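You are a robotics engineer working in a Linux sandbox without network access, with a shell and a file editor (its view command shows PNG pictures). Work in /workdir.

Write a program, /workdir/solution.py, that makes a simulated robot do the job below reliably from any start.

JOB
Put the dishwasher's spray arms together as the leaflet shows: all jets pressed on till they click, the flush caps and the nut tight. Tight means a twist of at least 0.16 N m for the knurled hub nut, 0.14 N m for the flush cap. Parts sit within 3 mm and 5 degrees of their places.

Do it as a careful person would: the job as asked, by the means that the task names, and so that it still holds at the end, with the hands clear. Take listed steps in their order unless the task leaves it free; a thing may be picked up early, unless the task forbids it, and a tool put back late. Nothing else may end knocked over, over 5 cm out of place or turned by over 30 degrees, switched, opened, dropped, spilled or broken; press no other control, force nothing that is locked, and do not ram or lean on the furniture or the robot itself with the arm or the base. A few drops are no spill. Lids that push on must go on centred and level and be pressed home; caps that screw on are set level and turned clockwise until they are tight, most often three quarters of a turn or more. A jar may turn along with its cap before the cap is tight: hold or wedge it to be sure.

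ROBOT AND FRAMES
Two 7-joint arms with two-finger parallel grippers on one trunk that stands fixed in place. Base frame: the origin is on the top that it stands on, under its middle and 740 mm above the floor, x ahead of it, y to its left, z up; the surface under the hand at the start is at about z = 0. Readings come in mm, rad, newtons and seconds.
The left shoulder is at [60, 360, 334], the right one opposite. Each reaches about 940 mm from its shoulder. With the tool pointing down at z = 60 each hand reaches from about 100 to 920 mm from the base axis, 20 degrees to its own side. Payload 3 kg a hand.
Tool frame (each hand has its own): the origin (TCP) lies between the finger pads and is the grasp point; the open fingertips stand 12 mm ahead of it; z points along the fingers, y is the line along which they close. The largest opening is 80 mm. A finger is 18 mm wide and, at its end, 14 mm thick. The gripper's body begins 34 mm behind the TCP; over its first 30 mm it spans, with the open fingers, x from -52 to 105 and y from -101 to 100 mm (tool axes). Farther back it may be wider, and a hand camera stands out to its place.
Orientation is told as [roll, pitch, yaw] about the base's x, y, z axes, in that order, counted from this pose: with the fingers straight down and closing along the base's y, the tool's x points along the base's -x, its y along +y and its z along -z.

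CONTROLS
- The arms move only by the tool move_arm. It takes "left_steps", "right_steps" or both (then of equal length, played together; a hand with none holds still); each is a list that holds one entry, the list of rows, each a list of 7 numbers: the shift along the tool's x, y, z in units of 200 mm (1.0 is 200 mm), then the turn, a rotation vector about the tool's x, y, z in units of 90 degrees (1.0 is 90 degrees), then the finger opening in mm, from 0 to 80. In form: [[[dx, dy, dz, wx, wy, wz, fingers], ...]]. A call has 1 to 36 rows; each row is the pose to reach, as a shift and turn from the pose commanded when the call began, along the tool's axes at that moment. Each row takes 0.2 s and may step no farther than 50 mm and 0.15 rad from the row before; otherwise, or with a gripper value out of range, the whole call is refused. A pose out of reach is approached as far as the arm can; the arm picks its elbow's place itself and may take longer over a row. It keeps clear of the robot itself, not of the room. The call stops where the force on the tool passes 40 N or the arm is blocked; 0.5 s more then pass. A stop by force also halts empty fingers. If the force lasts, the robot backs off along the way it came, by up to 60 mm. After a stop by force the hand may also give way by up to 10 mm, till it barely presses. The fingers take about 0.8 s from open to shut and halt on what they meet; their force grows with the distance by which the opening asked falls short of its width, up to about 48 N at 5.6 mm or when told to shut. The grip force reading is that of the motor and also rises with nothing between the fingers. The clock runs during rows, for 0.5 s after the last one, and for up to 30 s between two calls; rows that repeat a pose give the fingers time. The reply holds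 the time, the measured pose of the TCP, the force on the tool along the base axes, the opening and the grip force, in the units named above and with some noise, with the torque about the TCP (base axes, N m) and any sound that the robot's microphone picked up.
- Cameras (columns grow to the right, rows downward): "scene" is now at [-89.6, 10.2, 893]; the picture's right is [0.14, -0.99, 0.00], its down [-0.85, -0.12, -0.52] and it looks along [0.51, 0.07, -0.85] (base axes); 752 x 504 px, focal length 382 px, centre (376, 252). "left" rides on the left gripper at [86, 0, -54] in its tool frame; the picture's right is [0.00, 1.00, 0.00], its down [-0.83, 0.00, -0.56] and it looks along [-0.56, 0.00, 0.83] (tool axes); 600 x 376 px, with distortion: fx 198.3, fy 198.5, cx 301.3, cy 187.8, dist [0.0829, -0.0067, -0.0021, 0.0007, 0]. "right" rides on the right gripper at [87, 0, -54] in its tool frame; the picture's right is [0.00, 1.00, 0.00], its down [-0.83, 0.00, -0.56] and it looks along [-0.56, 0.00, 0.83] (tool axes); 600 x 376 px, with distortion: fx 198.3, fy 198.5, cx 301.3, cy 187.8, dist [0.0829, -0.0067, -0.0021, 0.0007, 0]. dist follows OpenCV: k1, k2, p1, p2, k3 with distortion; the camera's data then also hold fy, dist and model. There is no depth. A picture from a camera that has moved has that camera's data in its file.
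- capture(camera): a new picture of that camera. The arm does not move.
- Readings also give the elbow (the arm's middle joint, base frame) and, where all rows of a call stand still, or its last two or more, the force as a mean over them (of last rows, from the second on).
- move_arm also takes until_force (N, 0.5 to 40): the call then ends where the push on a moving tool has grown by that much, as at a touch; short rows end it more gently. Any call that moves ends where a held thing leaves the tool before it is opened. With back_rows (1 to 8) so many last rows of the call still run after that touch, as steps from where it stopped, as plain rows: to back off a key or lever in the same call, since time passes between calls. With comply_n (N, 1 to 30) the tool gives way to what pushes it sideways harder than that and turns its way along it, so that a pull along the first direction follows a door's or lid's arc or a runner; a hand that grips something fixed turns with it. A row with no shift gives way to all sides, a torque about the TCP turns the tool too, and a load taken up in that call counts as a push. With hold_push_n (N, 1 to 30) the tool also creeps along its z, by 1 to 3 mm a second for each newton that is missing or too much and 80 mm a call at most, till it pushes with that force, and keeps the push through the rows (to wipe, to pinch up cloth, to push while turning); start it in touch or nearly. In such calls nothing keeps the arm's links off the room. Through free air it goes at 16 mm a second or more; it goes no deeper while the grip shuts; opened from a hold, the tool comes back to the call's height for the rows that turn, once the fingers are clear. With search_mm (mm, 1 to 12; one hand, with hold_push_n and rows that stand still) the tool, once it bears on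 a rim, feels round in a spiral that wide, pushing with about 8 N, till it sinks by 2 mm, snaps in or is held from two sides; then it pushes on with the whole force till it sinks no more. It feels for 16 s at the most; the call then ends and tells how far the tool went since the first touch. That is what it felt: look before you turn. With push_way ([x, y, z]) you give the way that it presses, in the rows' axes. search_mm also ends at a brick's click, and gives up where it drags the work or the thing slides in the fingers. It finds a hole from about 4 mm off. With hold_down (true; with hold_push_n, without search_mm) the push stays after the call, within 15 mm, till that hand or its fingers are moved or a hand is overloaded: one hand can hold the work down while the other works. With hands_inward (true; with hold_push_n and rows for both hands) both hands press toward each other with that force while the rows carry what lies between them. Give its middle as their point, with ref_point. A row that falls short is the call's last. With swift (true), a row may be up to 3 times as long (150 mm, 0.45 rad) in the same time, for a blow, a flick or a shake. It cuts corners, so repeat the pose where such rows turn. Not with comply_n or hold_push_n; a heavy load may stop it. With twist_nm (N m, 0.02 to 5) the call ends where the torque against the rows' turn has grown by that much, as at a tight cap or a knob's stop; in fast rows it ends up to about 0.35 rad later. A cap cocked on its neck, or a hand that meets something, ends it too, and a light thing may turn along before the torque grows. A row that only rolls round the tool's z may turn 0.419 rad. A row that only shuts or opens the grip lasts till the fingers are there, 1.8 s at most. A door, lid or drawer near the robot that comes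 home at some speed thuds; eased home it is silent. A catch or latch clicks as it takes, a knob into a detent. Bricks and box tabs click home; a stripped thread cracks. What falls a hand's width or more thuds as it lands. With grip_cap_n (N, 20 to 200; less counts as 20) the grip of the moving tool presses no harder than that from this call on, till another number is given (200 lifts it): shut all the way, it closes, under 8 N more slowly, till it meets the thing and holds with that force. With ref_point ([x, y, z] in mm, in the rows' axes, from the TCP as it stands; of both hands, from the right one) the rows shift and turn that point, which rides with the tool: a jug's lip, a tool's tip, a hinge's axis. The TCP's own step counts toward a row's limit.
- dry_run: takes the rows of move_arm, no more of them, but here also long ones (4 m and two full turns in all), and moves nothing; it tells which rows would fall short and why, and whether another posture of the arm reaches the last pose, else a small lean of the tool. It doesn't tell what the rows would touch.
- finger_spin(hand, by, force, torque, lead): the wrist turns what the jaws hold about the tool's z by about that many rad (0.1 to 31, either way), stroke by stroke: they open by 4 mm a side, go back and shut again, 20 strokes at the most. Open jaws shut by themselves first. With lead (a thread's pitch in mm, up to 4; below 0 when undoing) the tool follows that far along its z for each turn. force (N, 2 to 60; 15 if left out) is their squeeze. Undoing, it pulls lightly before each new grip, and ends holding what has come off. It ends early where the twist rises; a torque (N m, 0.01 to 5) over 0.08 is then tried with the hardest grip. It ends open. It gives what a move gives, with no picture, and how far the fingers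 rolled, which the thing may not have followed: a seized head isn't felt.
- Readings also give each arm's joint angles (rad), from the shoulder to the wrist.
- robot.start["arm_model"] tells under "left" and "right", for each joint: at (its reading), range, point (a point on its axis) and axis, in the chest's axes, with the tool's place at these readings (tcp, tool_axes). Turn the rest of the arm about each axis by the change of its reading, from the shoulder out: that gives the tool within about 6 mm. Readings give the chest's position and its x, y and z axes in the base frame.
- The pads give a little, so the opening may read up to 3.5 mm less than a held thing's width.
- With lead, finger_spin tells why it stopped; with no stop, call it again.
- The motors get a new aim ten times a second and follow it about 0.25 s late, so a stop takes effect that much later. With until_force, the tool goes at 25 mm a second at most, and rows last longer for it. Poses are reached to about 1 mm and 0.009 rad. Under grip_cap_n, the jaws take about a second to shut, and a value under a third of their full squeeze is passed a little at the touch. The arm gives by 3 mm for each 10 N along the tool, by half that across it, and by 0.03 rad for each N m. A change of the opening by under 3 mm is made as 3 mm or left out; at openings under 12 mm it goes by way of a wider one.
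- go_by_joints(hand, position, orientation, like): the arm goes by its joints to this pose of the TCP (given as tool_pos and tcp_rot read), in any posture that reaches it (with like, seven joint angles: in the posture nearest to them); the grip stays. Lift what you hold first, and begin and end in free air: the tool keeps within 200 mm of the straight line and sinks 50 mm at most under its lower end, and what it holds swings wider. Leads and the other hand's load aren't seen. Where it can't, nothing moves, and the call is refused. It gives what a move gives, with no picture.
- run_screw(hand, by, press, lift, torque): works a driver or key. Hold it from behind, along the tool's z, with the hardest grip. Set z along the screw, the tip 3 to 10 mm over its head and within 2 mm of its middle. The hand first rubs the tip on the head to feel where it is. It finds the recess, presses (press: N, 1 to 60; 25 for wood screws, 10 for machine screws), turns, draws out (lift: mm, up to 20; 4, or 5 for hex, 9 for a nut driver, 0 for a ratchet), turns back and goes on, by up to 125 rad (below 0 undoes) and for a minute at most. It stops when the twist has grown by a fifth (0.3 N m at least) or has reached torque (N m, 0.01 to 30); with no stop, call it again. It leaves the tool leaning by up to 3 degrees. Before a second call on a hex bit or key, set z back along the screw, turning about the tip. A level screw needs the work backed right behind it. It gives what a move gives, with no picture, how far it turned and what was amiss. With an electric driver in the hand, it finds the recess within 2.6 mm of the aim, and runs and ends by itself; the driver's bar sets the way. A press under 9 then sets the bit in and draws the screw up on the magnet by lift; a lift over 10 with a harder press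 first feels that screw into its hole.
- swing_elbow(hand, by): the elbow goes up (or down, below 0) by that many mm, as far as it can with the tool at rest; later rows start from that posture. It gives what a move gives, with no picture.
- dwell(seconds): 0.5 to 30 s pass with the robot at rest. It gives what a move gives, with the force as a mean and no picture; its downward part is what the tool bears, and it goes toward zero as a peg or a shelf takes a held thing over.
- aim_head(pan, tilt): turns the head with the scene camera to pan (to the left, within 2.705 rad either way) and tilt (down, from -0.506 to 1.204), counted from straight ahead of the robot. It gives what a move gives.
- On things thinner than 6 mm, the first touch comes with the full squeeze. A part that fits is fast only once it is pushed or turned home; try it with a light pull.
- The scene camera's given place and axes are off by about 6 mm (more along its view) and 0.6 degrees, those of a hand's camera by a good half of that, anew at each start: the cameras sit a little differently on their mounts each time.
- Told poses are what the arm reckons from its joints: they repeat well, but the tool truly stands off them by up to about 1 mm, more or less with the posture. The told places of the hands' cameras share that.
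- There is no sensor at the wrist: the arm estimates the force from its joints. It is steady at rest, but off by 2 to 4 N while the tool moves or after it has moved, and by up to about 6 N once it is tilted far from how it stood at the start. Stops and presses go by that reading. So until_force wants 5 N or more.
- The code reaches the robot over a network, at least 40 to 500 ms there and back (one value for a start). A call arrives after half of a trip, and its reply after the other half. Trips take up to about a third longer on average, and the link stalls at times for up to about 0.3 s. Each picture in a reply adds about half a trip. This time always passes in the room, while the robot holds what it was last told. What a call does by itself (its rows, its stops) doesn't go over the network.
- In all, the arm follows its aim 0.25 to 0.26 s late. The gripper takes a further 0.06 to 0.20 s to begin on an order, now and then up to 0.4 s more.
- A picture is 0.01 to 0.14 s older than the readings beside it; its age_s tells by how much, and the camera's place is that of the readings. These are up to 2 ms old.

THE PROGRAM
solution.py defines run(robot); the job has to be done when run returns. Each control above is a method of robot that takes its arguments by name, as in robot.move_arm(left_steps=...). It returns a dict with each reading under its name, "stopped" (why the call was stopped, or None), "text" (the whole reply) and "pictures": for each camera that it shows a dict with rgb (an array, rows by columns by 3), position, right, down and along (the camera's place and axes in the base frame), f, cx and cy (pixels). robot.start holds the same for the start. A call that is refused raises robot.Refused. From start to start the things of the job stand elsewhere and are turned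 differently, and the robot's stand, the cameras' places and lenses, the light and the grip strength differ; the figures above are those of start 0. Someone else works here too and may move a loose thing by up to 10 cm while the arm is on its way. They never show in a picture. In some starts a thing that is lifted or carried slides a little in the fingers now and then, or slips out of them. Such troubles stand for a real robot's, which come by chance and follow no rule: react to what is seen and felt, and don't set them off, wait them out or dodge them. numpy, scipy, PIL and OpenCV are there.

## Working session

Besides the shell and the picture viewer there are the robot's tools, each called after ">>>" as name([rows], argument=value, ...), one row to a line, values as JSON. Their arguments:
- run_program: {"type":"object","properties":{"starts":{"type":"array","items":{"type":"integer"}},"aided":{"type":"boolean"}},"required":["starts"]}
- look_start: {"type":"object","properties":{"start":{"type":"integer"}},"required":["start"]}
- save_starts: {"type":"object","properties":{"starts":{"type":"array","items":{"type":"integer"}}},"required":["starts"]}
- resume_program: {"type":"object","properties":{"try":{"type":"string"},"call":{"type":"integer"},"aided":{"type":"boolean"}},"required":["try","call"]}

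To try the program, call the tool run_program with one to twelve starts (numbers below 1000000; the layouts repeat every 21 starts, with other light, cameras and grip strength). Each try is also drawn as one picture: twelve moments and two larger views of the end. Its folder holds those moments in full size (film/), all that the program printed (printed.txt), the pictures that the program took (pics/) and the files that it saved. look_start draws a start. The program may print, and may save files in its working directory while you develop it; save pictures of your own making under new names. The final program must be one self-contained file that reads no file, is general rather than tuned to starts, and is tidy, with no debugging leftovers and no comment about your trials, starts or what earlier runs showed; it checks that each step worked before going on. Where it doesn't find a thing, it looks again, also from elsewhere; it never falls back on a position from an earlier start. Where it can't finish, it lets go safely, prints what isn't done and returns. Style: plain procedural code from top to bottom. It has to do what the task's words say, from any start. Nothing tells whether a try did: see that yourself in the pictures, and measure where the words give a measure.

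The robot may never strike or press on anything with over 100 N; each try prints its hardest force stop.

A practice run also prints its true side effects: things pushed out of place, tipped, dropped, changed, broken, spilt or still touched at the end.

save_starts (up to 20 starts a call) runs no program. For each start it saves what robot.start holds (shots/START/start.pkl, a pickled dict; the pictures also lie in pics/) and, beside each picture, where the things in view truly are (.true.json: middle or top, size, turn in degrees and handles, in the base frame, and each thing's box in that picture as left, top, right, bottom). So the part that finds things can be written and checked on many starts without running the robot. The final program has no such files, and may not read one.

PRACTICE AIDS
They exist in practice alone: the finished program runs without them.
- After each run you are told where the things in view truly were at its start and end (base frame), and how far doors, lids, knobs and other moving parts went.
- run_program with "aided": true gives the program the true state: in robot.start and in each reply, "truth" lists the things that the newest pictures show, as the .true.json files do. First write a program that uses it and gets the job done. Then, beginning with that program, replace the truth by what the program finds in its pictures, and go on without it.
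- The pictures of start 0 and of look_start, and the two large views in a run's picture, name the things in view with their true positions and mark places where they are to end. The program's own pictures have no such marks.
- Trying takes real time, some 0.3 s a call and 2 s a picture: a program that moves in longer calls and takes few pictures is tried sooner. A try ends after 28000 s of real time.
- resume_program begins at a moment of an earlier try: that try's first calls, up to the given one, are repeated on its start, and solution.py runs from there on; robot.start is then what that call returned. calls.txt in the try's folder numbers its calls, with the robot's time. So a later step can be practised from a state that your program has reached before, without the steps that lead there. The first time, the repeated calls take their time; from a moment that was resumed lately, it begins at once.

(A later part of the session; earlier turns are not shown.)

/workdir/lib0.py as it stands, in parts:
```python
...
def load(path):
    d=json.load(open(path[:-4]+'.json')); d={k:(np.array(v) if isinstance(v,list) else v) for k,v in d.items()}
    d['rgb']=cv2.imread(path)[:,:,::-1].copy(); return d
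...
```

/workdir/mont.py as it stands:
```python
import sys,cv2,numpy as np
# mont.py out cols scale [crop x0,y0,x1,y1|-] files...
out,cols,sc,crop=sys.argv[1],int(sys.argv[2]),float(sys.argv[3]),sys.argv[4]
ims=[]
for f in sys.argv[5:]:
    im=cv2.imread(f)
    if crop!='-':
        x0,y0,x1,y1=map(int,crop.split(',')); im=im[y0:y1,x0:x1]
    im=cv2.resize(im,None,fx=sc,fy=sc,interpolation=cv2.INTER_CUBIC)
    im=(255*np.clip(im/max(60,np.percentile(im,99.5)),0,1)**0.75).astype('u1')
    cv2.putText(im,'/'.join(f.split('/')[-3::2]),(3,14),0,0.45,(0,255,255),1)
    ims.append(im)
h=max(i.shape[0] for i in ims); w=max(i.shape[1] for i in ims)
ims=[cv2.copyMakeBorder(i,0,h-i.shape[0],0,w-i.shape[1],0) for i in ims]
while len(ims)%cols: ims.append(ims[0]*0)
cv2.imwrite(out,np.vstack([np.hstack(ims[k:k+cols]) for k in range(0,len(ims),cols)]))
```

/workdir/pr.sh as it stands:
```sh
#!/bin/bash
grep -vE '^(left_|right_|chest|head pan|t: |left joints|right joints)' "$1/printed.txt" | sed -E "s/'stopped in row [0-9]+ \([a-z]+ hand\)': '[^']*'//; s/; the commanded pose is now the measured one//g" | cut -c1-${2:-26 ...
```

>>> resume_program(try="005_start0", call=162, aided=true)

```text
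start 0: the program ran to its end; ended at 724 s after 211 calls; force stops 0; side effects: none; picture: runs/011_start0/film.png
truly, at the start (base frame, mm): wash arm middle [482.0, 114.0, 34.0], turned -88.0 degrees; hub seal middle [365.0, -265.0, 14.0], turned -89.0 degrees; rinse arm middle [476.0, -186.0, 15.0], turned -89.0 degrees; bearing washer middle [419.0, -264.0, 14.0], turned -89.0 degrees; knurled hub nut middle [477.0, -263.0, 11.0], turned -89.0 degrees; blue wash jet middle [338.0, 523.0, 13.0], turned -88.0 degrees; blue wash jet middle [350.0, 369.0, 9.0], turned 54.0 degrees; blue wash jet middle [396.0, 525.0, 13.0], turned -88.0 degrees; blue wash jet middle [502.0, 450.0, 13.0], turned 107.0 degrees; blue wash jet middle [453.0, 527.0, 13.0], turned -88.0 degrees; blue wash jet middle [519.0, 371.0, 9.0], turned -4.0 degrees; flush cap middle [537.0, -263.0, 11.0], turned -89.0 degrees; flush cap middle [595.0, -262.0, 11.0], turned -89.0 degrees; red rinse jet middle [510.0, 529.0, 13.0], turned -88.0 degrees; white rinse jet middle [584.0, 314.0, 9.0], turned 49.0 degrees; white rinse jet middle [568.0, 531.0, 13.0], turned -88.0 degrees
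truly, at the end (base frame, mm): wash arm middle [482.0, 108.0, 34.0], turned -88.0 degrees; rinse arm middle [482.0, 108.0, 43.0], turned -88.0 degrees; bearing washer middle [482.0, 109.0, 50.0], turned -89.0 degrees; knurled hub nut middle [482.0, 108.0, 59.0], turned -89.0 degrees; blue wash jet middle [338.0, 523.0, 13.0], turned -88.0 degrees; blue wash jet middle [350.0, 369.0, 9.0], turned 54.0 degrees; blue wash jet middle [396.0, 525.0, 13.0], turned -88.0 degrees; blue wash jet middle [502.0, 450.0, 13.0], turned 107.0 degrees; blue wash jet middle [453.0, 527.0, 13.0], turned -88.0 degrees; blue wash jet middle [519.0, 371.0, 9.0], turned -4.0 degrees; flush cap middle [488.0, -100.0, 27.0], turned -90.0 degrees; red rinse jet middle [606.0, 113.0, 56.0], turned -87.0 degrees; white rinse jet middle [554.0, 111.0, 56.0], turned 49.0 degrees; white rinse jet middle [410.0, 105.0, 58.0], turned -86.0 degrees; red rinse jet middle [358.0, 103.0, 56.0], turned 53.0 degrees; grey arm tray middle [477.0, -235.0, 6.0], turned -89.0 degrees
se jet [347.0, 455.0, 102.0] 53.0 tilt 0 [93.0, 110.0]
arm [481.28 106.79   1.6 ] 91.44583098520417 7
nipple [array([357.88, 103.08,  55.5 ])] [357.32 103.66  55.5 ]
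DRY right [607. 117. 102.] every row is in reach
stop       t=698.9 r p=[607.8, 117.3, 82.7] r=[0.449, 0.003, 0.002] F=[1.2, -1.1, -0.5] T=[0.24, 0.15, -0.03] w=0.0 gf=34.0 {}
err [ 0.56 -0.06  0.5 ] [334.0, -260.0, 482.1]
DRY left [358. 103.  74.] every row is in reach
over       t=700.0 l p=[358.2, 103.0, 74.4] r=[-0.002, -0.002, 0.0] F=[-1.1, -0.4, 1.0] T=[-0.11, 0.01, 0.06] w=17.2 gf=48.0 {}
err [ 0.09 -0.08  0.3 ] [167.9, 285.1, 633.0]
     wash arm [482.0, 108.0, 34.0] -88.0 tilt 0 [0.0, 68.0] | rinse arm [483.0, 108.0, 43.0] -88.0 tilt 0 [32.0, 55.0] | red rinse jet [607.0, 112.0, 56.0] -88.0 tilt 0 [48.0, 65.0] | red rinse jet [358.0, 103.0, 66.0] 53.0 tilt 0 [57.0, 74.0]
down       t=701.4 l p=[358.0, 103.3, 68.5] r=[0.0, 0.002, 0.0] F=[-0.8, -0.6, -0.8] T=[-0.09, 0.0, -0.07] w=17.2 gf=47.9 {'stopped': "stopped in row 3 (left hand): the force on the tool changed by as much as was asked; the commanded pose now lies on the row's line, as far along as the tool got"}
foot 51.9
  L [357.8, 103.2, 67.2] [-0.5, 0.0, -0.9] R [607.6, 117.3, 81.8] [-0.8, -0.9, 0.3] None None
  L [357.9, 103.3, 66.7] [-1.0, 0.0, 0.6] R [607.7, 117.4, 81.0] [-0.3, -0.9, 2.3] None None
  L [358.0, 103.0, 66.3] [-1.9, -0.1, 4.6] R [607.7, 117.5, 81.1] [-1.7, -1.3, 6.0] None None
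  L [358.4, 102.6, 66.0] [-2.0, 0.0, 5.7] R [607.7, 117.7, 81.1] [-1.9, -1.6, 7.1] None None
  L [358.6, 102.5, 65.7] [-3.7, 1.9, 11.0] R [607.7, 117.8, 81.1] [-3.5, -2.9, 11.2] None None
  L [358.6, 102.4, 65.6] [-2.1, 3.2, 13.7] R [607.8, 117.9, 81.1] [-4.4, -3.3, 12.9] None None
  L [358.5, 102.5, 65.4] [-3.1, 3.8, 16.4] R [607.8, 117.9, 81.2] [-5.2, -3.9, 14.8] None None
  L [358.6, 102.4, 65.2] [-3.7, 4.3, 19.6] R [608.0, 118.1, 81.0] [-6.3, -4.8, 18.4] None None
  L [358.4, 102.7, 64.4] [-3.7, 3.1, 20.5] R [607.9, 117.9, 81.0] [-4.1, -1.7, 18.2] snap None
     wash arm [482.0, 108.0, 34.0] -88.0 tilt 0 [0.0, 68.0] | rinse arm [483.0, 108.0, 43.0] -88.0 tilt 0 [32.0, 55.0] | red rinse jet [607.0, 113.0, 56.0] -87.0 tilt 0 [48.0, 65.0] | red rinse jet [359.0, 103.0, 56.0] 53.0 tilt 0 [48.0, 65.0]
     wash arm [482.0, 108.0, 34.0] -88.0 tilt 0 [0.0, 68.0] | rinse arm [482.0, 108.0, 43.0] -88.0 tilt 0 [32.0, 55.0] | red rinse jet [606.0, 113.0, 56.0] -87.0 tilt 0 [48.0, 65.0] | red rinse jet [358.0, 103.0, 56.0] 53.0 tilt 0 [48.0, 65.0]
```

```bash
cd /workdir; ./pr.sh runs/011_start0 330
```

```text
arm [481.99 107.42   1.6 ] 91.84417179676782 4
hold       t=534.2 l p=[475.8, 315.3, 15.5] r=[0.002, 0.004, -1.538] F=[-0.9, -0.1, -0.5] T=[0.1, -0.34, -0.23] w=38.4 gf=48.2 {}
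     wash arm [483.0, 108.0, 34.0] -88.0 tilt 0 [0.0, 68.0]
arm [482.37 108.1    1.6 ] 91.8804172043072 6
back       t=542.0 r p=[482.9, 108.8, 67.5] r=[0.0, 0.002, 2.604] F=[0.4, -0.5, 1.3] T=[0.01, 0.03, -0.13] w=43.8 gf=0.1 {}
[0.386, 0.707, 0.471, 1.868, -0.49, 0.684, -1.456]
shut       t=543.5 r p=[482.1, 108.7, 67.3] r=[0.002, 0.002, 2.602] F=[-1.8, 0.9, 1.0] T=[0.15, 0.06, -0.1] w=32.6 gf=48.1 {}
stroke     t=545.4 r p=[483.8, 108.2, 66.9] r=[0.0, -0.002, 0.695] F=[0.3, -0.3, 1.9] T=[-0.1, 0.02, -0.26] w=33.0 gf=48.0 {'stopped': 'stopped in row 7 (right hand): the torque grew by the amount asked'}
     wash arm [483.0, 108.0, 34.0] -88.0 tilt 0 [0.0, 68.0] | knurled hub nut [483.0, 108.0, 59.0] -74.0 tilt 0 [52.0, 66.0]
creep      t=546.4 r p=[483.6, 108.4, 66.9] r=[0.0, -0.002, 0.599] F=[-0.5, 0.1, 0.6] T=[-0.09, 0.22, -0.1] w=32.8 gf=47.6 {}
creep      t=547.3 r p=[483.6, 108.4, 66.9] r=[0.0, -0.002, 0.504] F=[1.3, 0.4, 1.2] T=[-0.1, 0.23, -0.01] w=32.4 gf=48.0 {}
creep      t=548.3 r p=[483.5, 108.3, 66.9] r=[0.0, -0.002, 0.407] F=[0.7, 0.9, 0.3] T=[-0.03, 0.23, 0.22] w=32.2 gf=48.2 {}
creep      t=549.2 r p=[483.4, 108.3, 66.8] r=[0.0, -0.002, 0.305] F=[-1.1, -2.6, 2.0] T=[0.11, -0.07, 0.19] w=32.2 gf=48.2 {}
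creep      t=550.2 r p=[482.8, 108.0, 67.0] r=[0.0, -0.002, 0.22] F=[-1.0, -0.4, 1.4] T=[0.12, -0.04, 0.51] w=32.4 gf=48.2 {}
     wash arm [482.0, 108.0, 34.0] -88.0 tilt 0 [0.0, 68.0] | knurled hub nut [482.0, 108.0, 59.0] -89.0 tilt 0 [52.0, 66.0]
open       t=551.2 r p=[482.8, 108.0, 67.0] r=[0.0, -0.002, 0.201] F=[0.6, -0.5, 2.2] T=[0.09, 0.13, -0.04] w=44.4 gf=0.1 {}
at cap     t=556.6 r p=[489.0, -99.7, 35.1] r=[-0.002, 0.0, 1.569] F=[1.0, 0.8, 0.2] T=[-0.09, 0.23, -0.04] w=44.4 gf=0.0 {}
shut       t=558.1 r p=[489.0, -99.7, 34.8] r=[-0.002, 0.0, 1.569] F=[-0.5, -0.6, 1.3] T=[0.12, 0.18, -0.02] w=30.8 gf=47.7 {}
stroke     t=559.4 r p=[489.3, -99.5, 35.0] r=[0.004, -0.004, 0.686] F=[0.4, 0.4, -0.2] T=[0.04, 0.07, -0.19] w=30.4 gf=47.8 {'stopped': 'stopped in row 3 (right hand): the torque grew by the amount asked'}
     flush cap [489.0, -100.0, 27.0] -75.0 tilt 0 [20.0, 34.0]
creep      t=560.4 r p=[489.0, -99.5, 35.0] r=[0.003, -0.003, 0.594] F=[0.8, -1.4, 0.3] T=[-0.02, 0.16, 0.21] w=30.4 gf=48.2 {}
creep      t=561.4 r p=[488.9, -99.5, 35.0] r=[0.003, -0.005, 0.497] F=[-0.2, -0.7, 1.1] T=[-0.02, 0.24, 0.07] w=30.4 gf=47.8 {}
creep      t=562.3 r p=[488.8, -99.5, 34.9] r=[0.002, -0.007, 0.4] F=[1.1, -1.5, 0.9] T=[0.17, 0.23, 0.16] w=30.4 gf=48.2 {}
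creep      t=563.3 r p=[488.7, -99.6, 34.9] r=[0.0, 0.0, 0.297] F=[2.0, -1.1, 0.3] T=[0.12, 0.3, 0.09] w=30.0 gf=48.2 {}
creep      t=564.2 r p=[488.4, -99.5, 34.8] r=[0.0, 0.0, 0.213] F=[0.3, -0.5, 2.8] T=[-0.06, 0.42, 0.45] w=30.0 gf=47.9 {}
open       t=565.6 r p=[488.5, -99.5, 34.7] r=[0.0, 0.002, 0.215] F=[1.7, 1.5, 0.3] T=[-0.03, 0.32, -0.14] w=44.0 gf=0.0 {}
     flush cap [487.0, -100.0, 27.0] -90.0 tilt 0 [20.0, 34.0] | flush cap [596.0, -268.0, 11.0] -89.0 tilt 0 [4.0, 18.0]
dot [array([566.81, 529.84,  21.  ])]
shut       t=578.6 l p=[566.5, 529.9, 23.5] r=[-0.002, -0.005, 0.0] F=[-0.2, -0.5, 0.8] T=[0.0, 0.07, -0.1] w=16.6 gf=47.8 {}
lifted     t=579.6 l p=[566.7, 529.9, 109.7] r=[-0.004, 0.0, -0.003] F=[-1.7, 0.4, -0.3] T=[-0.2, -0.19, -0.19] w=16.6 gf=48.0 {}
     red rinse jet [510.0, 529.0, 13.0] -88.0 tilt 0 [4.0, 21.0] | white rinse jet [584.0, 314.0, 9.0] 49.0 tilt 0 [0.0, 17.0] | white rinse jet [568.0, 530.0, 98.0] -88.0 tilt 0 [90.0, 107.0] | red rinse jet [347.0, 456.0, 13.0] 53.0 tilt 0 [4.0, 21.0]
arm [481.06 106.98   1.6 ] 91.44411572232602 7
nipple [array([409.07, 104.47,  55.5 ])] [409.08 105.17  55.5 ]
DRY right [607. 118.  93.] every row is in reach
stop       t=590.1 r p=[607.0, 118.0, 73.1] r=[0.454, -0.002, -0.002] F=[1.1, -1.8, 2.1] T=[0.02, 0.02, -0.04] w=0.0 gf=33.6 {}
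err [-0.02  0.44  0.4 ] [341.0, -265.8, 472.1]
DRY left [409. 104.  77.] every row is in reach
over       t=591.8 l p=[408.8, 104.4, 76.8] r=[0.002, 0.002, 0.002] F=[-0.9, -0.9, 1.1] T=[0.12, -0.13, 0.07] w=16.6 gf=48.2 {}
err [ 0.14 -0.07 -0.1 ] [188.1, 283.0, 623.9]
     wash arm [482.0, 108.0, 34.0] -88.0 tilt 0 [0.0, 68.0] | rinse arm [482.0, 108.0, 43.0] -88.0 tilt 0 [32.0, 55.0] | white rinse jet [584.0, 314.0, 9.0] 49.0 tilt 0 [0.0, 17.0] | white rinse jet [410.0, 105.0, 66.0] -87.0 tilt 0 [57.0, 74.0] | spray arm leaflet [740.0, 132.0, 133.0] -93.0 tilt 0 [0.0, 265.0] | grey arm tray 
down       t=593.6 l p=[408.6, 104.7, 71.7] r=[0.002, 0.002, 0.0] F=[-1.3, -0.8, 0.4] T=[0.05, -0.05, -0.03] w=16.6 gf=47.9 {'stopped': "stopped in row 3 (left hand): the force on the tool changed by as much as was asked; the commanded pose now lies on the row's line, as far along as the tool got"}
foot 52.300000000000004
  L [408.6, 104.9, 70.5] [-0.7, -0.3, 0.2] R [606.9, 117.8, 72.0] [0.1, -1.5, 1.3] None None
  L [408.5, 104.8, 69.4] [-0.2, -0.8, -0.4] R [606.9, 117.9, 72.1] [0.0, -1.4, 1.4] None None
  L [408.8, 104.7, 68.7] [-0.4, -0.2, 2.8] R [607.0, 117.9, 71.7] [0.2, -1.4, 2.9] None None
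  L [408.9, 104.7, 68.6] [-1.2, 0.4, 5.6] R [607.0, 117.9, 71.7] [-0.1, -1.0, 4.1] None None
  L [409.0, 104.7, 68.6] [-2.1, 1.0, 8.6] R [607.1, 117.9, 71.7] [-0.8, -1.5, 5.8] None None
  L [409.2, 104.7, 68.6] [-2.8, 1.7, 11.4] R [607.1, 117.9, 71.6] [-1.3, -1.9, 7.7] None None
  L [409.2, 104.7, 68.5] [-2.2, 3.6, 16.2] R [607.1, 117.9, 71.6] [-2.6, -2.6, 9.6] None None
  L [409.2, 104.6, 68.4] [-2.8, 4.1, 18.5] R [607.1, 118.0, 71.7] [-2.3, -2.6, 9.8] None None
  L [409.2, 104.6, 68.3] [-3.6, 4.6, 21.4] R [607.2, 118.0, 71.7] [-3.1, -3.1, 11.4] None None
  L [409.3, 104.6, 68.3] [-4.2, 5.3, 24.1] R [607.2, 118.0, 71.7] [-3.9, -3.6, 13.2] None None
     wash arm [482.0, 108.0, 34.0] -88.0 tilt 0 [0.0, 68.0] | rinse arm [482.0, 108.0, 43.0] -88.0 tilt 0 [32.0, 55.0] | white rinse jet [584.0, 314.0, 9.0] 49.0 tilt 0 [0.0, 17.0] | white rinse jet [411.0, 105.0, 57.0] -87.0 tilt 0 [49.0, 66.0]
     wash arm [482.0, 108.0, 34.0] -88.0 tilt 0 [0.0, 68.0] | rinse arm [482.0, 108.0, 43.0] -88.0 tilt 0 [32.0, 55.0] | white rinse jet [584.0, 314.0, 9.0] 49.0 tilt 0 [0.0, 17.0] | white rinse jet [410.0, 105.0, 58.0] -86.0 tilt 0 [49.0, 66.0]
dot [array([582.96, 312.96,  17.  ])]
shut       t=613.0 l p=[583.7, 313.0, 23.7] r=[-0.002, 0.007, 0.0] F=[-1.1, 0.0, 0.4] T=[-0.16, -0.05, -0.04] w=16.8 gf=48.5 {}
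lifted     t=614.0 l p=[582.6, 312.7, 109.0] r=[0.0, 0.002, 0.0] F=[-0.4, 0.3, -0.8] T=[-0.16, 0.07, -0.12] w=16.8 gf=48.0 {}
     red rinse jet [510.0, 529.0, 13.0] -88.0 tilt 0 [4.0, 21.0] | white rinse jet [583.0, 313.0, 94.0] 49.0 tilt 0 [86.0, 103.0] | red rinse jet [347.0, 456.0, 13.0] 53.0 tilt 0 [4.0, 21.0]
arm [480.76 106.85   1.6 ] 91.4233433949864 7
nipple [array([552.92, 109.82,  55.5 ])] [552.74 108.64  55.5 ]
DRY right [355. 111.  93.] every row is in reach
stop       t=625.5 r p=[354.6, 110.4, 72.6] r=[0.452, 0.0, -0.002] F=[1.2, -0.2, 0.7] T=[0.08, 0.18, 0.08] w=0.0 gf=33.5 {}
err [-0.2  -0.72 -0.1 ] [248.0, -232.1, 567.9]
DRY left [553. 110.  80.] every row is in reach
over       t=628.8 l p=[553.2, 110.4, 79.8] r=[0.0, 0.003, 0.0] F=[-2.1, 0.2, 0.7] T=[-0.07, -0.12, -0.07] w=16.8 gf=47.8 {}
err [-0.26  0.58  0.1 ] [251.9, 276.0, 584.9]
     wash arm [482.0, 108.0, 34.0] -88.0 tilt 0 [0.0, 68.0] | rinse arm [482.0, 108.0, 43.0] -88.0 tilt 0 [32.0, 55.0] | white rinse jet [554.0, 111.0, 65.0] 49.0 tilt 0 [56.0, 73.0] | white rinse jet [410.0, 105.0, 58.0] -86.0 tilt 0 [49.0, 66.0] | spray arm leaflet [740.0, 132.0, 133.0] -93.0 tilt 0 [0.0, 265.0]
down       t=630.1 l p=[553.3, 110.4, 72.4] r=[0.0, 0.003, 0.0] F=[-1.1, -0.5, 0.7] T=[-0.05, -0.08, 0.05] w=16.8 gf=47.6 {}
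foot 50.2
     wash arm [482.0, 108.0, 34.0] -88.0 tilt 0 [0.0, 68.0] | rinse arm [482.0, 108.0, 43.0] -88.0 tilt 0 [32.0, 55.0] | white rinse jet [554.0, 111.0, 58.0] 49.0 tilt 0 [49.0, 66.0] | white rinse jet [410.0, 105.0, 58.0] -86.0 tilt 0 [49.0, 66.0] | spray arm leaflet [740.0, 132.0, 133.0] -93.0 tilt 0 [0.0, 265.0] | grey arm tra
  L [553.4, 110.6, 77.7] [-0.1, -0.1, 1.0] R [354.6, 110.4, 72.7] [0.8, -0.4, 0.8] None None
  L [553.7, 110.4, 77.7] [-0.7, 0.6, 4.8] R [354.6, 110.5, 72.4] [0.5, -0.2, 3.3] None None
  L [553.9, 110.2, 77.9] [-2.3, 0.8, 7.1] R [354.3, 111.3, 71.8] [0.2, -0.7, 4.6] None None
  L [553.8, 110.1, 77.9] [-1.1, 1.3, 8.8] R [354.3, 111.3, 71.7] [-0.5, -1.1, 5.1] None None
  L [554.3, 109.6, 77.7] [-3.8, 1.4, 12.7] R [354.9, 111.5, 72.4] [-0.5, -1.3, 5.7] None None
  L [554.2, 109.7, 78.0] [-3.7, 1.0, 15.6] R [354.8, 111.3, 71.8] [0.2, -1.5, 8.0] None None
  L [554.2, 109.6, 77.9] [-3.9, 1.0, 17.1] R [354.8, 111.5, 71.7] [-1.7, -1.9, 9.6] None None
  L [554.3, 109.6, 77.8] [-4.6, 1.5, 19.4] R [354.9, 111.3, 71.8] [0.2, -1.1, 11.3] None None
  L [553.9, 109.7, 76.7] [-7.2, 2.4, 22.5] R [354.9, 111.6, 71.7] [-0.8, -1.7, 14.0] snap None
     wash arm [482.0, 108.0, 34.0] -88.0 tilt 0 [0.0, 68.0] | rinse arm [482.0, 108.0, 43.0] -88.0 tilt 0 [32.0, 55.0] | white rinse jet [555.0, 110.0, 56.0] 49.0 tilt 1 [48.0, 65.0] | white rinse jet [411.0, 106.0, 58.0] -87.0 tilt 0 [49.0, 66.0] | spray arm leaflet [740.0, 132.0, 133.0] -93.0 tilt 0 [0.0, 265.0] | grey arm tra
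     wash arm [482.0, 108.0, 34.0] -88.0 tilt 0 [0.0, 68.0] | rinse arm [482.0, 108.0, 43.0] -88.0 tilt 0 [32.0, 55.0] | white rinse jet [554.0, 111.0, 56.0] 49.0 tilt 0 [48.0, 65.0] | white rinse jet [410.0, 106.0, 58.0] -86.0 tilt 0 [49.0, 66.0] | spray arm leaflet [740.0, 132.0, 133.0] -93.0 tilt 0 [0.0, 265.0]
dot [array([509.36, 527.11,  21.  ])]
shut       t=654.1 l p=[508.1, 527.3, 18.5] r=[0.007, 0.002, 0.003] F=[-0.2, -0.7, 0.1] T=[-0.09, 0.01, 0.0] w=17.2 gf=48.1 {}
lifted     t=655.5 l p=[509.7, 527.4, 110.1] r=[-0.002, -0.002, 0.003] F=[-0.2, -0.3, 0.3] T=[-0.05, 0.07, -0.13] w=17.2 gf=48.3 {}
     red rinse jet [512.0, 528.0, 104.0] -88.0 tilt 0 [96.0, 113.0] | white rinse jet [410.0, 106.0, 58.0] -86.0 tilt 0 [49.0, 66.0] | red rinse jet [347.0, 456.0, 13.0] 53.0 tilt 0 [4.0, 21.0]
arm [481.08 106.83   1.6 ] 91.45610115155496 7
nipple [array([604.79, 111.03,  55.5 ])] [605.04 109.98  55.5 ]
DRY right [355. 111.  93.] every row is in reach
stop       t=664.4 r p=[355.5, 110.5, 72.6] r=[0.449, -0.002, -0.001] F=[1.3, -2.2, 0.7] T=[0.07, 0.09, 0.15] w=0.0 gf=34.3 {}
err [ 0.38 -0.52 -0.1 ] [245.0, -229.1, 568.9]
DRY left [604. 111.  72.] every row is in reach
over       t=665.4 l p=[603.7, 111.1, 72.7] r=[-0.002, 0.002, 0.002] F=[-1.0, -0.6, -0.6] T=[0.03, 0.0, 0.0] w=17.2 gf=48.0 {}
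err [0.08 0.07 0.8 ] [280.0, 275.1, 560.0]
     wash arm [482.0, 108.0, 34.0] -88.0 tilt 0 [0.0, 68.0] | rinse arm [482.0, 108.0, 43.0] -88.0 tilt 0 [32.0, 55.0] | red rinse jet [606.0, 111.0, 67.0] -88.0 tilt 0 [58.0, 75.0] | red rinse jet [347.0, 456.0, 13.0] 53.0 tilt 0 [4.0, 21.0] | spray arm leaflet [740.0, 132.0, 133.0] -93.0 tilt 0 [0.0, 265.0] | grey arm tray [47
down       t=666.7 l p=[603.5, 111.2, 63.5] r=[0.0, 0.003, 0.002] F=[-0.9, 0.2, 1.0] T=[-0.17, -0.08, -0.05] w=17.2 gf=48.9 {}
foot 49.1
  L [603.7, 111.2, 63.0] [-0.9, -0.7, 1.3] R [355.5, 110.6, 71.8] [0.3, -2.0, 3.8] None None
  L [604.0, 110.9, 63.1] [-2.3, 0.0, 4.2] R [355.4, 110.8, 71.6] [-0.9, -1.6, 7.5] None None
  L [604.1, 111.1, 63.1] [-3.8, 0.9, 6.5] R [355.5, 110.7, 71.6] [-1.6, -0.2, 10.0] None None
  L [604.2, 110.7, 63.1] [-4.3, 0.5, 8.2] R [355.5, 111.1, 71.5] [-2.0, -0.7, 11.5] None None
  L [604.2, 110.6, 63.2] [-6.0, 1.5, 11.2] R [355.4, 111.2, 71.2] [-2.8, -1.0, 15.9] None None
  L [604.3, 110.4, 63.4] [-6.8, 0.5, 14.8] R [355.5, 111.5, 71.2] [-3.7, -1.9, 19.3] None None
  L [604.3, 110.3, 63.5] [-5.2, 0.7, 16.4] R [355.5, 111.7, 71.1] [-4.1, -1.8, 21.3] None None
  L [604.4, 110.1, 63.5] [-6.1, 1.0, 18.2] R [355.6, 112.0, 71.0] [-4.5, -1.4, 23.5] None None
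  L [603.9, 110.3, 62.2] [-9.9, 1.6, 20.1] R [355.6, 111.8, 71.1] [-5.3, 0.1, 26.2] snap None
     wash arm [482.0, 108.0, 34.0] -88.0 tilt 0 [0.0, 68.0] | rinse arm [483.0, 108.0, 43.0] -89.0 tilt 0 [32.0, 55.0] | red rinse jet [607.0, 111.0, 56.0] -88.0 tilt 0 [48.0, 65.0] | red rinse jet [347.0, 456.0, 13.0] 53.0 tilt 0 [4.0, 21.0] | spray arm leaflet [740.0, 132.0, 133.0] -93.0 tilt 0 [0.0, 265.0] | grey arm tray [47
     wash arm [482.0, 108.0, 34.0] -88.0 tilt 0 [0.0, 68.0] | rinse arm [483.0, 108.0, 43.0] -88.0 tilt 0 [32.0, 55.0] | red rinse jet [607.0, 112.0, 56.0] -88.0 tilt 0 [48.0, 65.0] | red rinse jet [347.0, 456.0, 13.0] 53.0 tilt 0 [4.0, 21.0] | spray arm leaflet [740.0, 132.0, 133.0] -93.0 tilt 0 [0.0, 265.0] | grey arm tray [47
dot [array([345.97, 454.55,  21.  ])]
shut       t=687.1 l p=[346.2, 453.9, 20.7] r=[-0.002, -0.002, 0.0] F=[0.5, -0.4, -0.2] T=[-0.2, 0.18, -0.12] w=17.2 gf=48.5 {}
lifted     t=689.1 l p=[346.4, 454.4, 109.8] r=[-0.002, 0.003, -0.002] F=[-0.8, -1.0, -0.6] T=[0.07, 0.01, -0.09] w=17.2 gf=48.3 {}
     red rinse jet [607.0, 112.0, 56.0] -88.0 tilt 0 [48.0, 65.0] | white rinse jet [555.0, 110.0, 56.0] 49.0 tilt 0 [48.0, 65.0] | white rinse jet [411.0, 106.0, 58.0] -87.0 tilt 0 [49.0, 66.0] | red rinse jet [347.0, 455.0, 102.0] 53.0 tilt 0 [93.0, 110.0]
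arm [481.28 106.79   1.6 ] 91.44583098520417 7
nipple [array([357.88, 103.08,  55.5 ])] [357.32 103.66  55.5 ]
DRY right [607. 117. 102.] every row is in reach
stop       t=698.9 r p=[607.8, 117.3, 82.7] r=[0.449, 0.003, 0.002] F=[1.2, -1.1, -0.5] T=[0.24, 0.15, -0.03] w=0.0 gf=34.0 {}
err [ 0.56 -0.06  0.5 ] [334.0, -260.0, 482.1]
DRY left [358. 103.  74.] every row is in reach
over       t=700.0 l p=[358.2, 103.0, 74.4] r=[-0.002, -0.002, 0.0] F=[-1.1, -0.4, 1.0] T=[-0.11, 0.01, 0.06] w=17.2 gf=48.0 {}
err [ 0.09 -0.08  0.3 ] [167.9, 285.1, 633.0]
     wash arm [482.0, 108.0, 34.0] -88.0 tilt 0 [0.0, 68.0] | rinse arm [483.0, 108.0, 43.0] -88.0 tilt 0 [32.0, 55.0] | red rinse jet [607.0, 112.0, 56.0] -88.0 tilt 0 [48.0, 65.0] | red rinse jet [358.0, 103.0, 66.0] 53.0 tilt 0 [57.0, 74.0]
down       t=701.4 l p=[358.0, 103.3, 68.5] r=[0.0, 0.002, 0.0] F=[-0.8, -0.6, -0.8] T=[-0.09, 0.0, -0.07] w=17.2 gf=47.9 {'stopped': "stopped in row 3 (left hand): the force on the tool changed by as much as was asked; the commanded pose now lies on the row's line, as far along as the tool got"}
foot 51.9
  L [357.8, 103.2, 67.2] [-0.5, 0.0, -0.9] R [607.6, 117.3, 81.8] [-0.8, -0.9, 0.3] None None
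  L [357.9, 103.3, 66.7] [-1.0, 0.0, 0.6] R [607.7, 117.4, 81.0] [-0.3, -0.9, 2.3] None None
  L [358.0, 103.0, 66.3] [-1.9, -0.1, 4.6] R [607.7, 117.5, 81.1] [-1.7, -1.3, 6.0] None None
  L [358.4, 102.6, 66.0] [-2.0, 0.0, 5.7] R [607.7, 117.7, 81.1] [-1.9, -1.6, 7.1] None None
  L [358.6, 102.5, 65.7] [-3.7, 1.9, 11.0] R [607.7, 117.8, 81.1] [-3.5, -2.9, 11.2] None None
  L [358.6, 102.4, 65.6] [-2.1, 3.2, 13.7] R [607.8, 117.9, 81.1] [-4.4, -3.3, 12.9] None None
  L [358.5, 102.5, 65.4] [-3.1, 3.8, 16.4] R [607.8, 117.9, 81.2] [-5.2, -3.9, 14.8] None None
  L [358.6, 102.4, 65.2] [-3.7, 4.3, 19.6] R [608.0, 118.1, 81.0] [-6.3, -4.8, 18.4] None None
  L [358.4, 102.7, 64.4] [-3.7, 3.1, 20.5] R [607.9, 117.9, 81.0] [-4.1, -1.7, 18.2] snap None
     wash arm [482.0, 108.0, 34.0] -88.0 tilt 0 [0.0, 68.0] | rinse arm [483.0, 108.0, 43.0] -88.0 tilt 0 [32.0, 55.0] | red rinse jet [607.0, 113.0, 56.0] -87.0 tilt 0 [48.0, 65.0] | red rinse jet [359.0, 103.0, 56.0] 53.0 tilt 0 [48.0, 65.0]
     wash arm [482.0, 108.0, 34.0] -88.0 tilt 0 [0.0, 68.0] | rinse arm [482.0, 108.0, 43.0] -88.0 tilt 0 [32.0, 55.0] | red rinse jet [606.0, 113.0, 56.0] -87.0 tilt 0 [48.0, 65.0] | red rinse jet [358.0, 103.0, 56.0] 53.0 tilt 0 [48.0, 65.0]
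```

```bash
cd /workdir; ls runs/011_start0/pics/*scene.png runs/011_start0/pics/*left.png | tail -n 50 | tr '\n' ' '; f=$(ls runs/011_start0/pics/*scene.png | tail -n 6); python3 mont.py v/b.png 3 1.6 200,50,600,380 $f; cp $(ls runs/011_start0/pics/*left.png | tail -n 1) v/c.png
```

```text
runs/011_start0/pics/196_left.png runs/011_start0/pics/201_left.png runs/011_start0/pics/238_left.png runs/011_start0/pics/244_left.png runs/011_start0/pics/247_left.png runs/011_start0/pics/249_left.png runs/011_start0/pics/251_left.png runs/011_start0/pics/259_scene.png runs/011_start0/pics/272_left.png runs/011_start0/pics/277_left.png runs/011_start0/pics/279_left.png runs/011_start0/pics/285_left.png runs/011_start0/pics/287_left.png runs/011_start0/pics/289_left.png runs/011_start0/pics/291_left.png runs/011_start0/pics/303_scene.png runs/011_start0/pics/308_left.png runs/011_start0/pics/320_left.png runs/011_start0/pics/324_left.png runs/011_start0/pics/326_left.png runs/011_start0/pics/332_left.png runs/011_start0/pics/334_left.png runs/011_start0/pics/336_left.png runs/011_start0/pics/338_left.png runs/011_start0/pics/346_scene.png runs/011_start0/pics/358_left.png runs/011_start0/pics/363_left.png runs/011_start0/pics/365_left.png runs/011_start0/pics/371_left.png runs/011_start0/pics/373_left.png runs/011_start0/pics/375_left.png runs/011_start0/pics/377_left.png runs/011_start0/pics/384_scene.png runs/011_start0/pics/396_left.png runs/011_start0/pics/401_left.png runs/011_start0/pics/404_scene.png runs/011_start0/pics/406_scene.png runs/011_start0/pics/408_left.png 
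```

View /workdir/v/b.png

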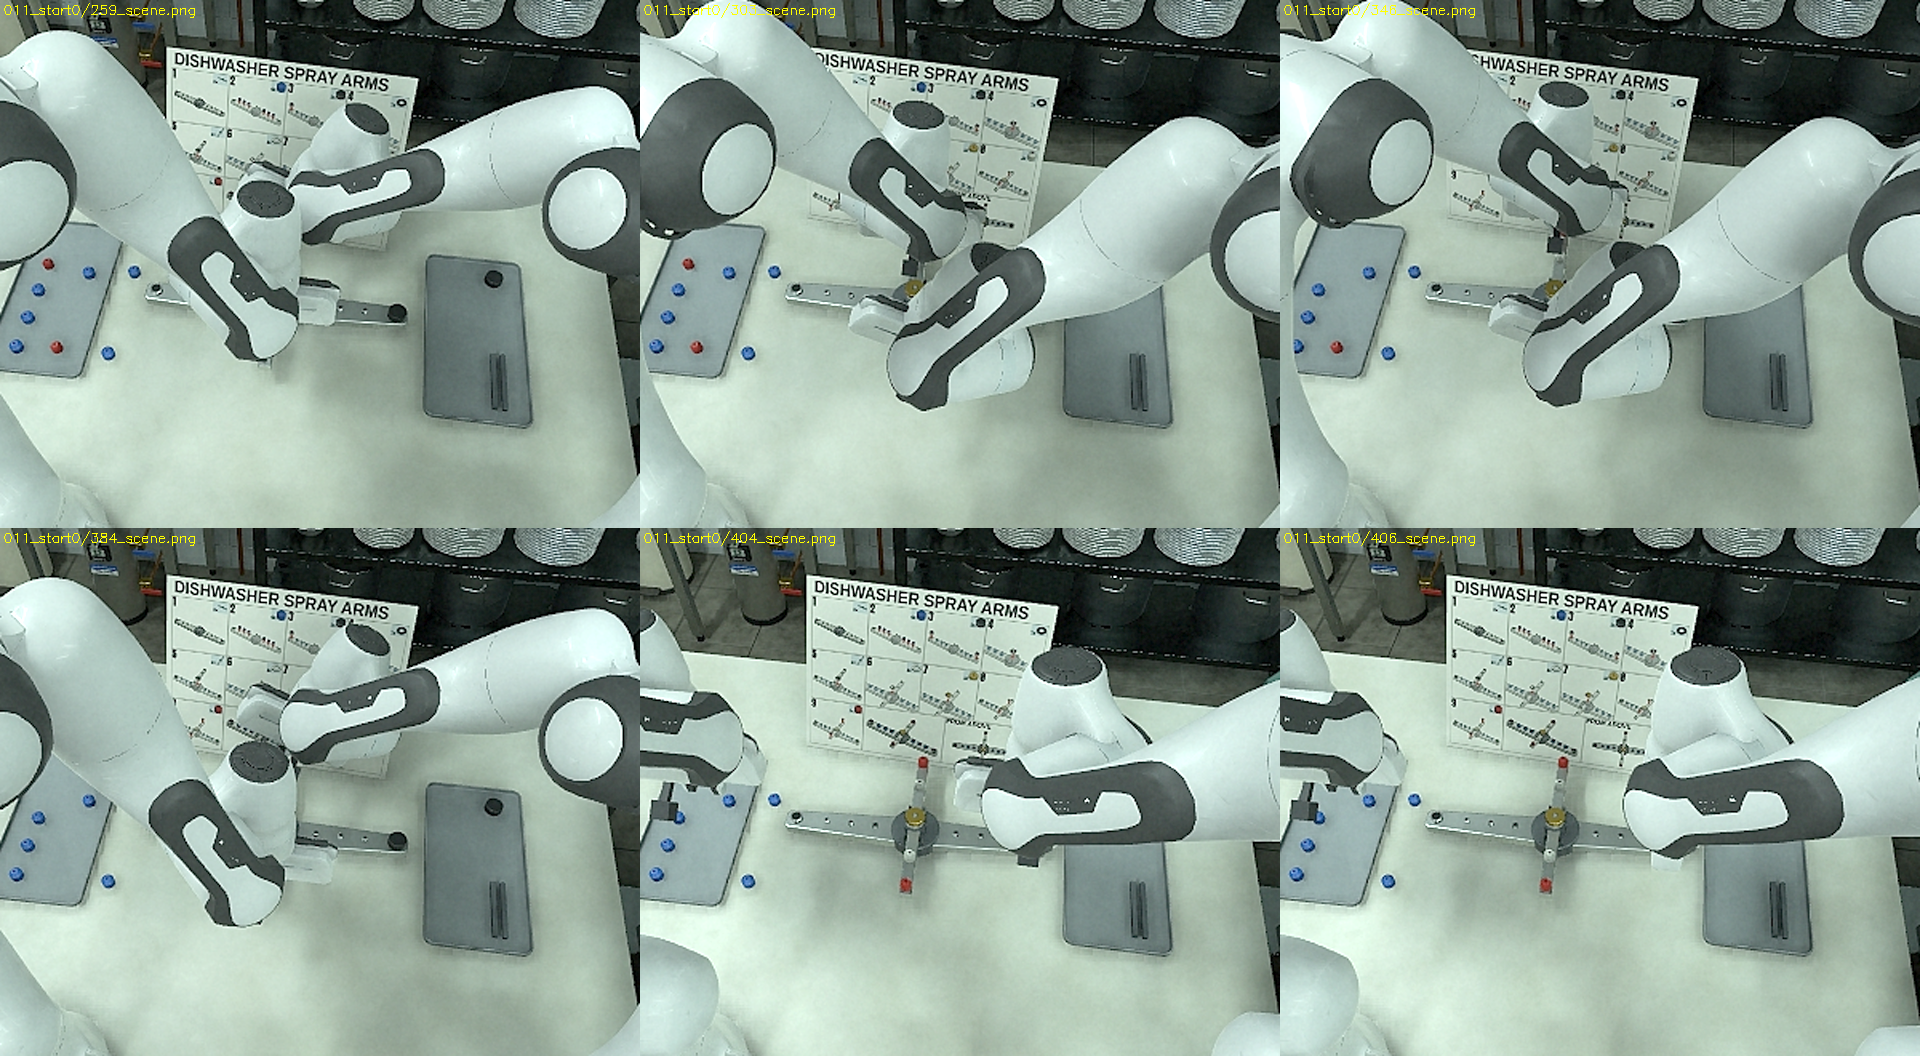

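View /workdir/v/c.png

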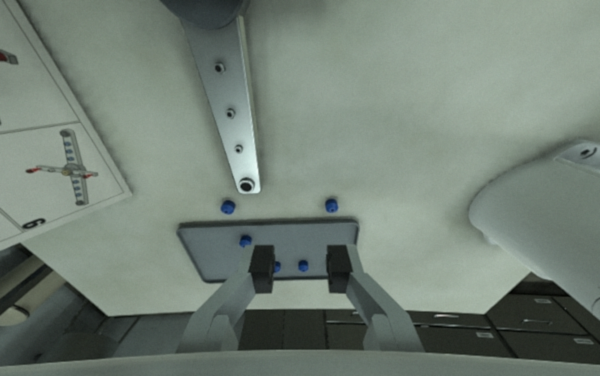

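```bash
cd /workdir; cat t1.py; sed -n '/def run/,$p' runs/003_start0/solution.py; sed -n '/def view/,/^def /p' runs/003_start0/solution.py; python3 - <<'EOF'
import pickle,numpy as np
for i in range(20):
    s=pickle.load(open(f'/workdir/shots/{i}/start.pkl','rb'))
    print(i,s['left_tool_pos'],s['left_tcp_rot'],s['right_tool_pos'],s['right_tcp_rot'],s['head pan, tilt'],s['chest position'],np.round(s['pictures']['scene']['position']),s['left_gripper_width'], s['right_joint angles'][2], s['left_joint angles'][2])
EOF
```

```text
exec(open('src/10_base.py').read())
import pickle,time
np.set_printoptions(suppress=True,precision=2,linewidth=160)
log=pickle.load(open('runs/003_start0/log.pkl','rb'))
marks=[(s,NIPPLE_TOP,2.8) for s in WASH_NIPPLES]+[(s,NECK_TOP,7.9) for s in NECKS]
guess=np.array([486,110,np.radians(91)])
V={}
t=time.time()
for n,(h,r) in enumerate(log[:32]):
    pic=camera(r['pictures'][h],np.zeros(6))
    m=match_row(pic,marks,guess,22,0.08)
    if m: V[n]=(pic,m[1])
print({n:len(v[1]) for n,v in V.items()},(time.time()-t)/32)
for o in (0,16):
    for sub in (range(16),[0,3,4,6,9],[0,2,4,5,9],[1,3,6,7,8,11],[1,2,5,7,8,11,10],[1,3,6,11,10,15],[1,3,6,4,9,7,8]):
        c,a,dz,e=solve_mount([V[o+k] for k in sub if o+k in V],guess)
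        # effect at the working view
        pic=camera(log[o+1][1]['pictures'][log[o][0]],c); p0=camera(log[o+1][1]['pictures'][log[o][0]],np.zeros(6))
        print(o,c,a[:2],round(np.degrees(a[2]),2),round(dz,2),round(e,2))
def run(robot):
    note(robot.start)
    log=[]
    def look(h,T,dist,pitch=0,yaw=0,roll=0):
        R=Rot.from_euler('z',np.radians(yaw)).as_matrix()@ori(np.radians(roll),np.radians(pitch),0)
        al=R@np.array([-.56,0,.83])
        cam=np.array(T)-al*dist
        P=cam-R@np.array([86,0,-54.])
        for k in range(2):
            r=move(robot,h,P,R)
            p,q=pose(h); print(h,k,(p-P).round(2),(Rot.from_matrix(q@R.T).as_rotvec()*1000).round(1))
        r=robot.capture(camera=h)
        log.append((h,r))
    H=np.array([482,114,26.])
    move(robot,'right',[450,-250,250])
    for h,s in (('left',1),('right',-1)):
        T=H+[-3*s,110*s,0]
        look(h,T,190)
        look(h,T,150)
        look(h,T,170,yaw=-45)
        look(h,T,170,yaw=-80)
        look(h,T,170,yaw=0,pitch=30)
        look(h,T,170,yaw=45)
        look(h,T,170,yaw=80)
        look(h,T,170,roll=25)
        look(h,T,170,roll=-25)
        look(h,T,180,pitch=-20)
        look(h,H,170,pitch=-20)
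        look(h,H,170,pitch=30)
        look(h,H,170,yaw=-60*s)
        look(h,H,170)
        look(h,H+[-60,0,0],250)
        look(h,H+[60,0,0],170)
        move(robot,h,[450,114+330*s,200],ori())
    for T,d,p,y in [([400,-250,10],150,0,0),([400,-250,10],150,0,60),([480,-230,10],150,0,60),([480,-230,10],150,-25,0),([540,-230,10],150,30,0),([540,-230,10],150,0,-50),([400,-230,10],150,30,0),([480,-230,10],190,-30,70)]:
        look('right',T,d,p,y)
    for T,d,p,y in [([500,450,10],140,0,0),([500,450,10],140,30,0),([500,450,10],140,0,-60),([500,450,10],170,-30,0),([540,480,10],140,0,60)]:
        look('left',T,d,p,y)
    move(robot,'left',[450,450,150],ori(),g=40,hold=5); log.append(('left',robot.capture(camera='left')))
    move(robot,'left',[450,450,150],ori(),g=20,hold=5); log.append(('left',robot.capture(camera='left')))
    move(robot,'left',[450,450,150],ori(),g=0,hold=5); log.append(('left',robot.capture(camera='left')))
    # small steps
    for d in [(0.3,0,0),(0.3,0,0),(0,0.3,0),(0,0.3,0),(-0.5,-0.5,0),(1,0,0),(0,1,0),(0,0,1),(-1,0,0),(0,0,0),(0,0,0)]:
        p0,q0=pose('left')
        note(robot.move_arm(left_steps=[[[d[0]/200,d[1]/200,d[2]/200,0,0,0,0]]]))
        p1,q1=pose('left'); print(d,(q0.T@(p1-p0)).round(2),(Rot.from_matrix(q1@q0.T).as_rotvec()*1000).round(1))
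    print(S['last']['text']); print(S['last'].keys())
    pickle.dump(log,open('log.pkl','wb'))
0 [482.9, 425.4, 335.4] [0.0, 0.0, 0.0] [620.4, -52.4, 293.5] [0.0, 0.0, 0.0] [0.145, 1.026] [0.1, -0.1, 334.0] [-90.  10. 893.] 80.0 0.072 0.0
1 [467.8, 294.1, 340.7] [0.0, 0.0, 0.002] [494.6, -193.2, 278.3] [0.0, 0.0, -0.002] [0.028, 0.995] [-0.1, -0.0, 333.9] [-87.   2. 895.] 80.0 0.524 0.051
2 [485.3, 279.6, 277.7] [0.0, 0.0, 0.0] [573.4, -172.6, 308.6] [0.0, 0.0, 0.0] [-0.014, 1.011] [0.1, 0.0, 334.1] [-88.  -1. 894.] 80.0 0.082 0.061
3 [518.3, 428.3, 265.9] [0.0, 0.0, 0.002] [569.0, -91.6, 254.1] [0.0, 0.0, 0.0] [0.161, 0.998] [-0.1, -0.0, 334.1] [-88.  12. 895.] 80.0 0.082 0.012
4 [572.7, 283.5, 253.5] [0.0, 0.0, 0.0] [594.0, -223.1, 306.7] [0.0, 0.0, 0.0] [0.045, 1.044] [-0.1, 0.0, 334.0] [-90.   3. 892.] 80.0 0.086 0.066
5 [531.0, 291.1, 312.1] [0.0, 0.0, 0.0] [632.9, -189.7, 263.1] [0.0, 0.0, 0.002] [0.052, 1.04] [0.1, -0.1, 333.9] [-90.   4. 892.] 79.9 0.072 0.049
6 [497.6, 451.0, 257.4] [0.0, 0.0, -0.002] [618.3, -6.0, 308.2] [-0.002, 0.002, 0.002] [0.223, 1.014] [0.1, 0.0, 334.1] [-90.  16. 894.] 79.9 0.079 -0.005
7 [528.9, 421.9, 304.4] [0.0, 0.002, 0.0] [635.5, -24.9, 321.5] [0.0, 0.0, 0.002] [0.251, 1.025] [-0.1, 0.0, 334.1] [-91.  18. 893.] 80.0 0.08 0.005
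8 [529.3, 250.8, 280.8] [0.0, 0.0, 0.0] [495.5, -193.9, 352.9] [0.0, 0.0, 0.0] [0.037, 1.038] [-0.1, 0.0, 334.1] [-90.   3. 892.] 80.0 0.134 0.11
9 [520.4, 388.7, 265.6] [0.0, 0.0, 0.0] [679.0, -82.9, 280.0] [0.0, 0.0, 0.0] [0.11, 1.012] [0.1, -0.0, 334.1] [-88.   8. 894.] 80.1 0.096 0.016
10 [502.8, 434.6, 351.7] [0.0, 0.0, 0.0] [689.9, -25.3, 272.3] [0.0, -0.002, 0.0] [0.14, 1.023] [0.2, -0.0, 333.9] [-90.  10. 893.] 80.0 0.035 -0.007
11 [456.5, 387.2, 350.0] [0.0, 0.0, 0.0] [523.3, -48.5, 245.7] [0.002, -0.002, 0.0] [0.155, 1.031] [0.1, 0.1, 334.0] [-90.  11. 893.] 80.0 0.093 -0.002
12 [502.9, 437.3, 290.4] [0.0, 0.0, 0.0] [597.9, -13.7, 307.5] [0.0, 0.0, 0.0] [0.265, 1.025] [-0.1, -0.0, 334.1] [-91.  19. 893.] 79.9 0.089 0.012
13 [465.2, 311.1, 285.8] [0.0, 0.0, -0.002] [513.3, -145.0, 325.6] [0.0, 0.002, -0.002] [-0.014, 1.0] [-0.1, 0.2, 334.1] [-85.  -1. 892.] 80.0 0.094 0.052
14 [507.5, 440.7, 264.3] [0.0, 0.0, -0.002] [557.8, -41.8, 348.9] [-0.001, 0.002, 0.0] [0.26, 1.009] [-0.0, 0.1, 334.0] [-90.  19. 894.] 80.0 0.094 0.005
15 [560.1, 399.6, 262.5] [0.0, 0.0, 0.002] [575.0, -222.9, 256.4] [0.0, 0.0, 0.005] [0.11, 1.037] [-0.0, 0.1, 334.0] [-90.   8. 892.] 79.9 0.089 0.016
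16 [514.8, 219.3, 253.5] [0.0, 0.0, 0.0] [548.5, -176.7, 279.2] [0.0, 0.0, 0.0] [-0.066, 1.002] [-0.0, 0.0, 333.7] [-88.  -5. 895.] 80.0 0.079 0.326
17 [444.0, 447.7, 353.6] [0.0, 0.0, 0.0] [646.7, -31.1, 311.4] [0.0, 0.0, 0.0] [0.168, 1.035] [-0.1, -0.1, 334.0] [-90.  12. 892.] 80.0 0.096 -0.002
18 [495.7, 452.7, 306.6] [0.0, 0.002, 0.0] [673.6, -33.7, 243.2] [0.0, 0.0, 0.0] [0.122, 1.005] [0.0, -0.1, 334.1] [-88.   9. 894.] 80.0 0.038 0.03
19 [634.4, 233.8, 262.6] [0.0, 0.0, 0.0] [520.8, -286.2, 254.6] [0.0, 0.0, 0.0] [-0.169, 1.026] [-0.0, -0.1, 334.0] [-90. -12. 893.] 80.0 0.082 0.091
```

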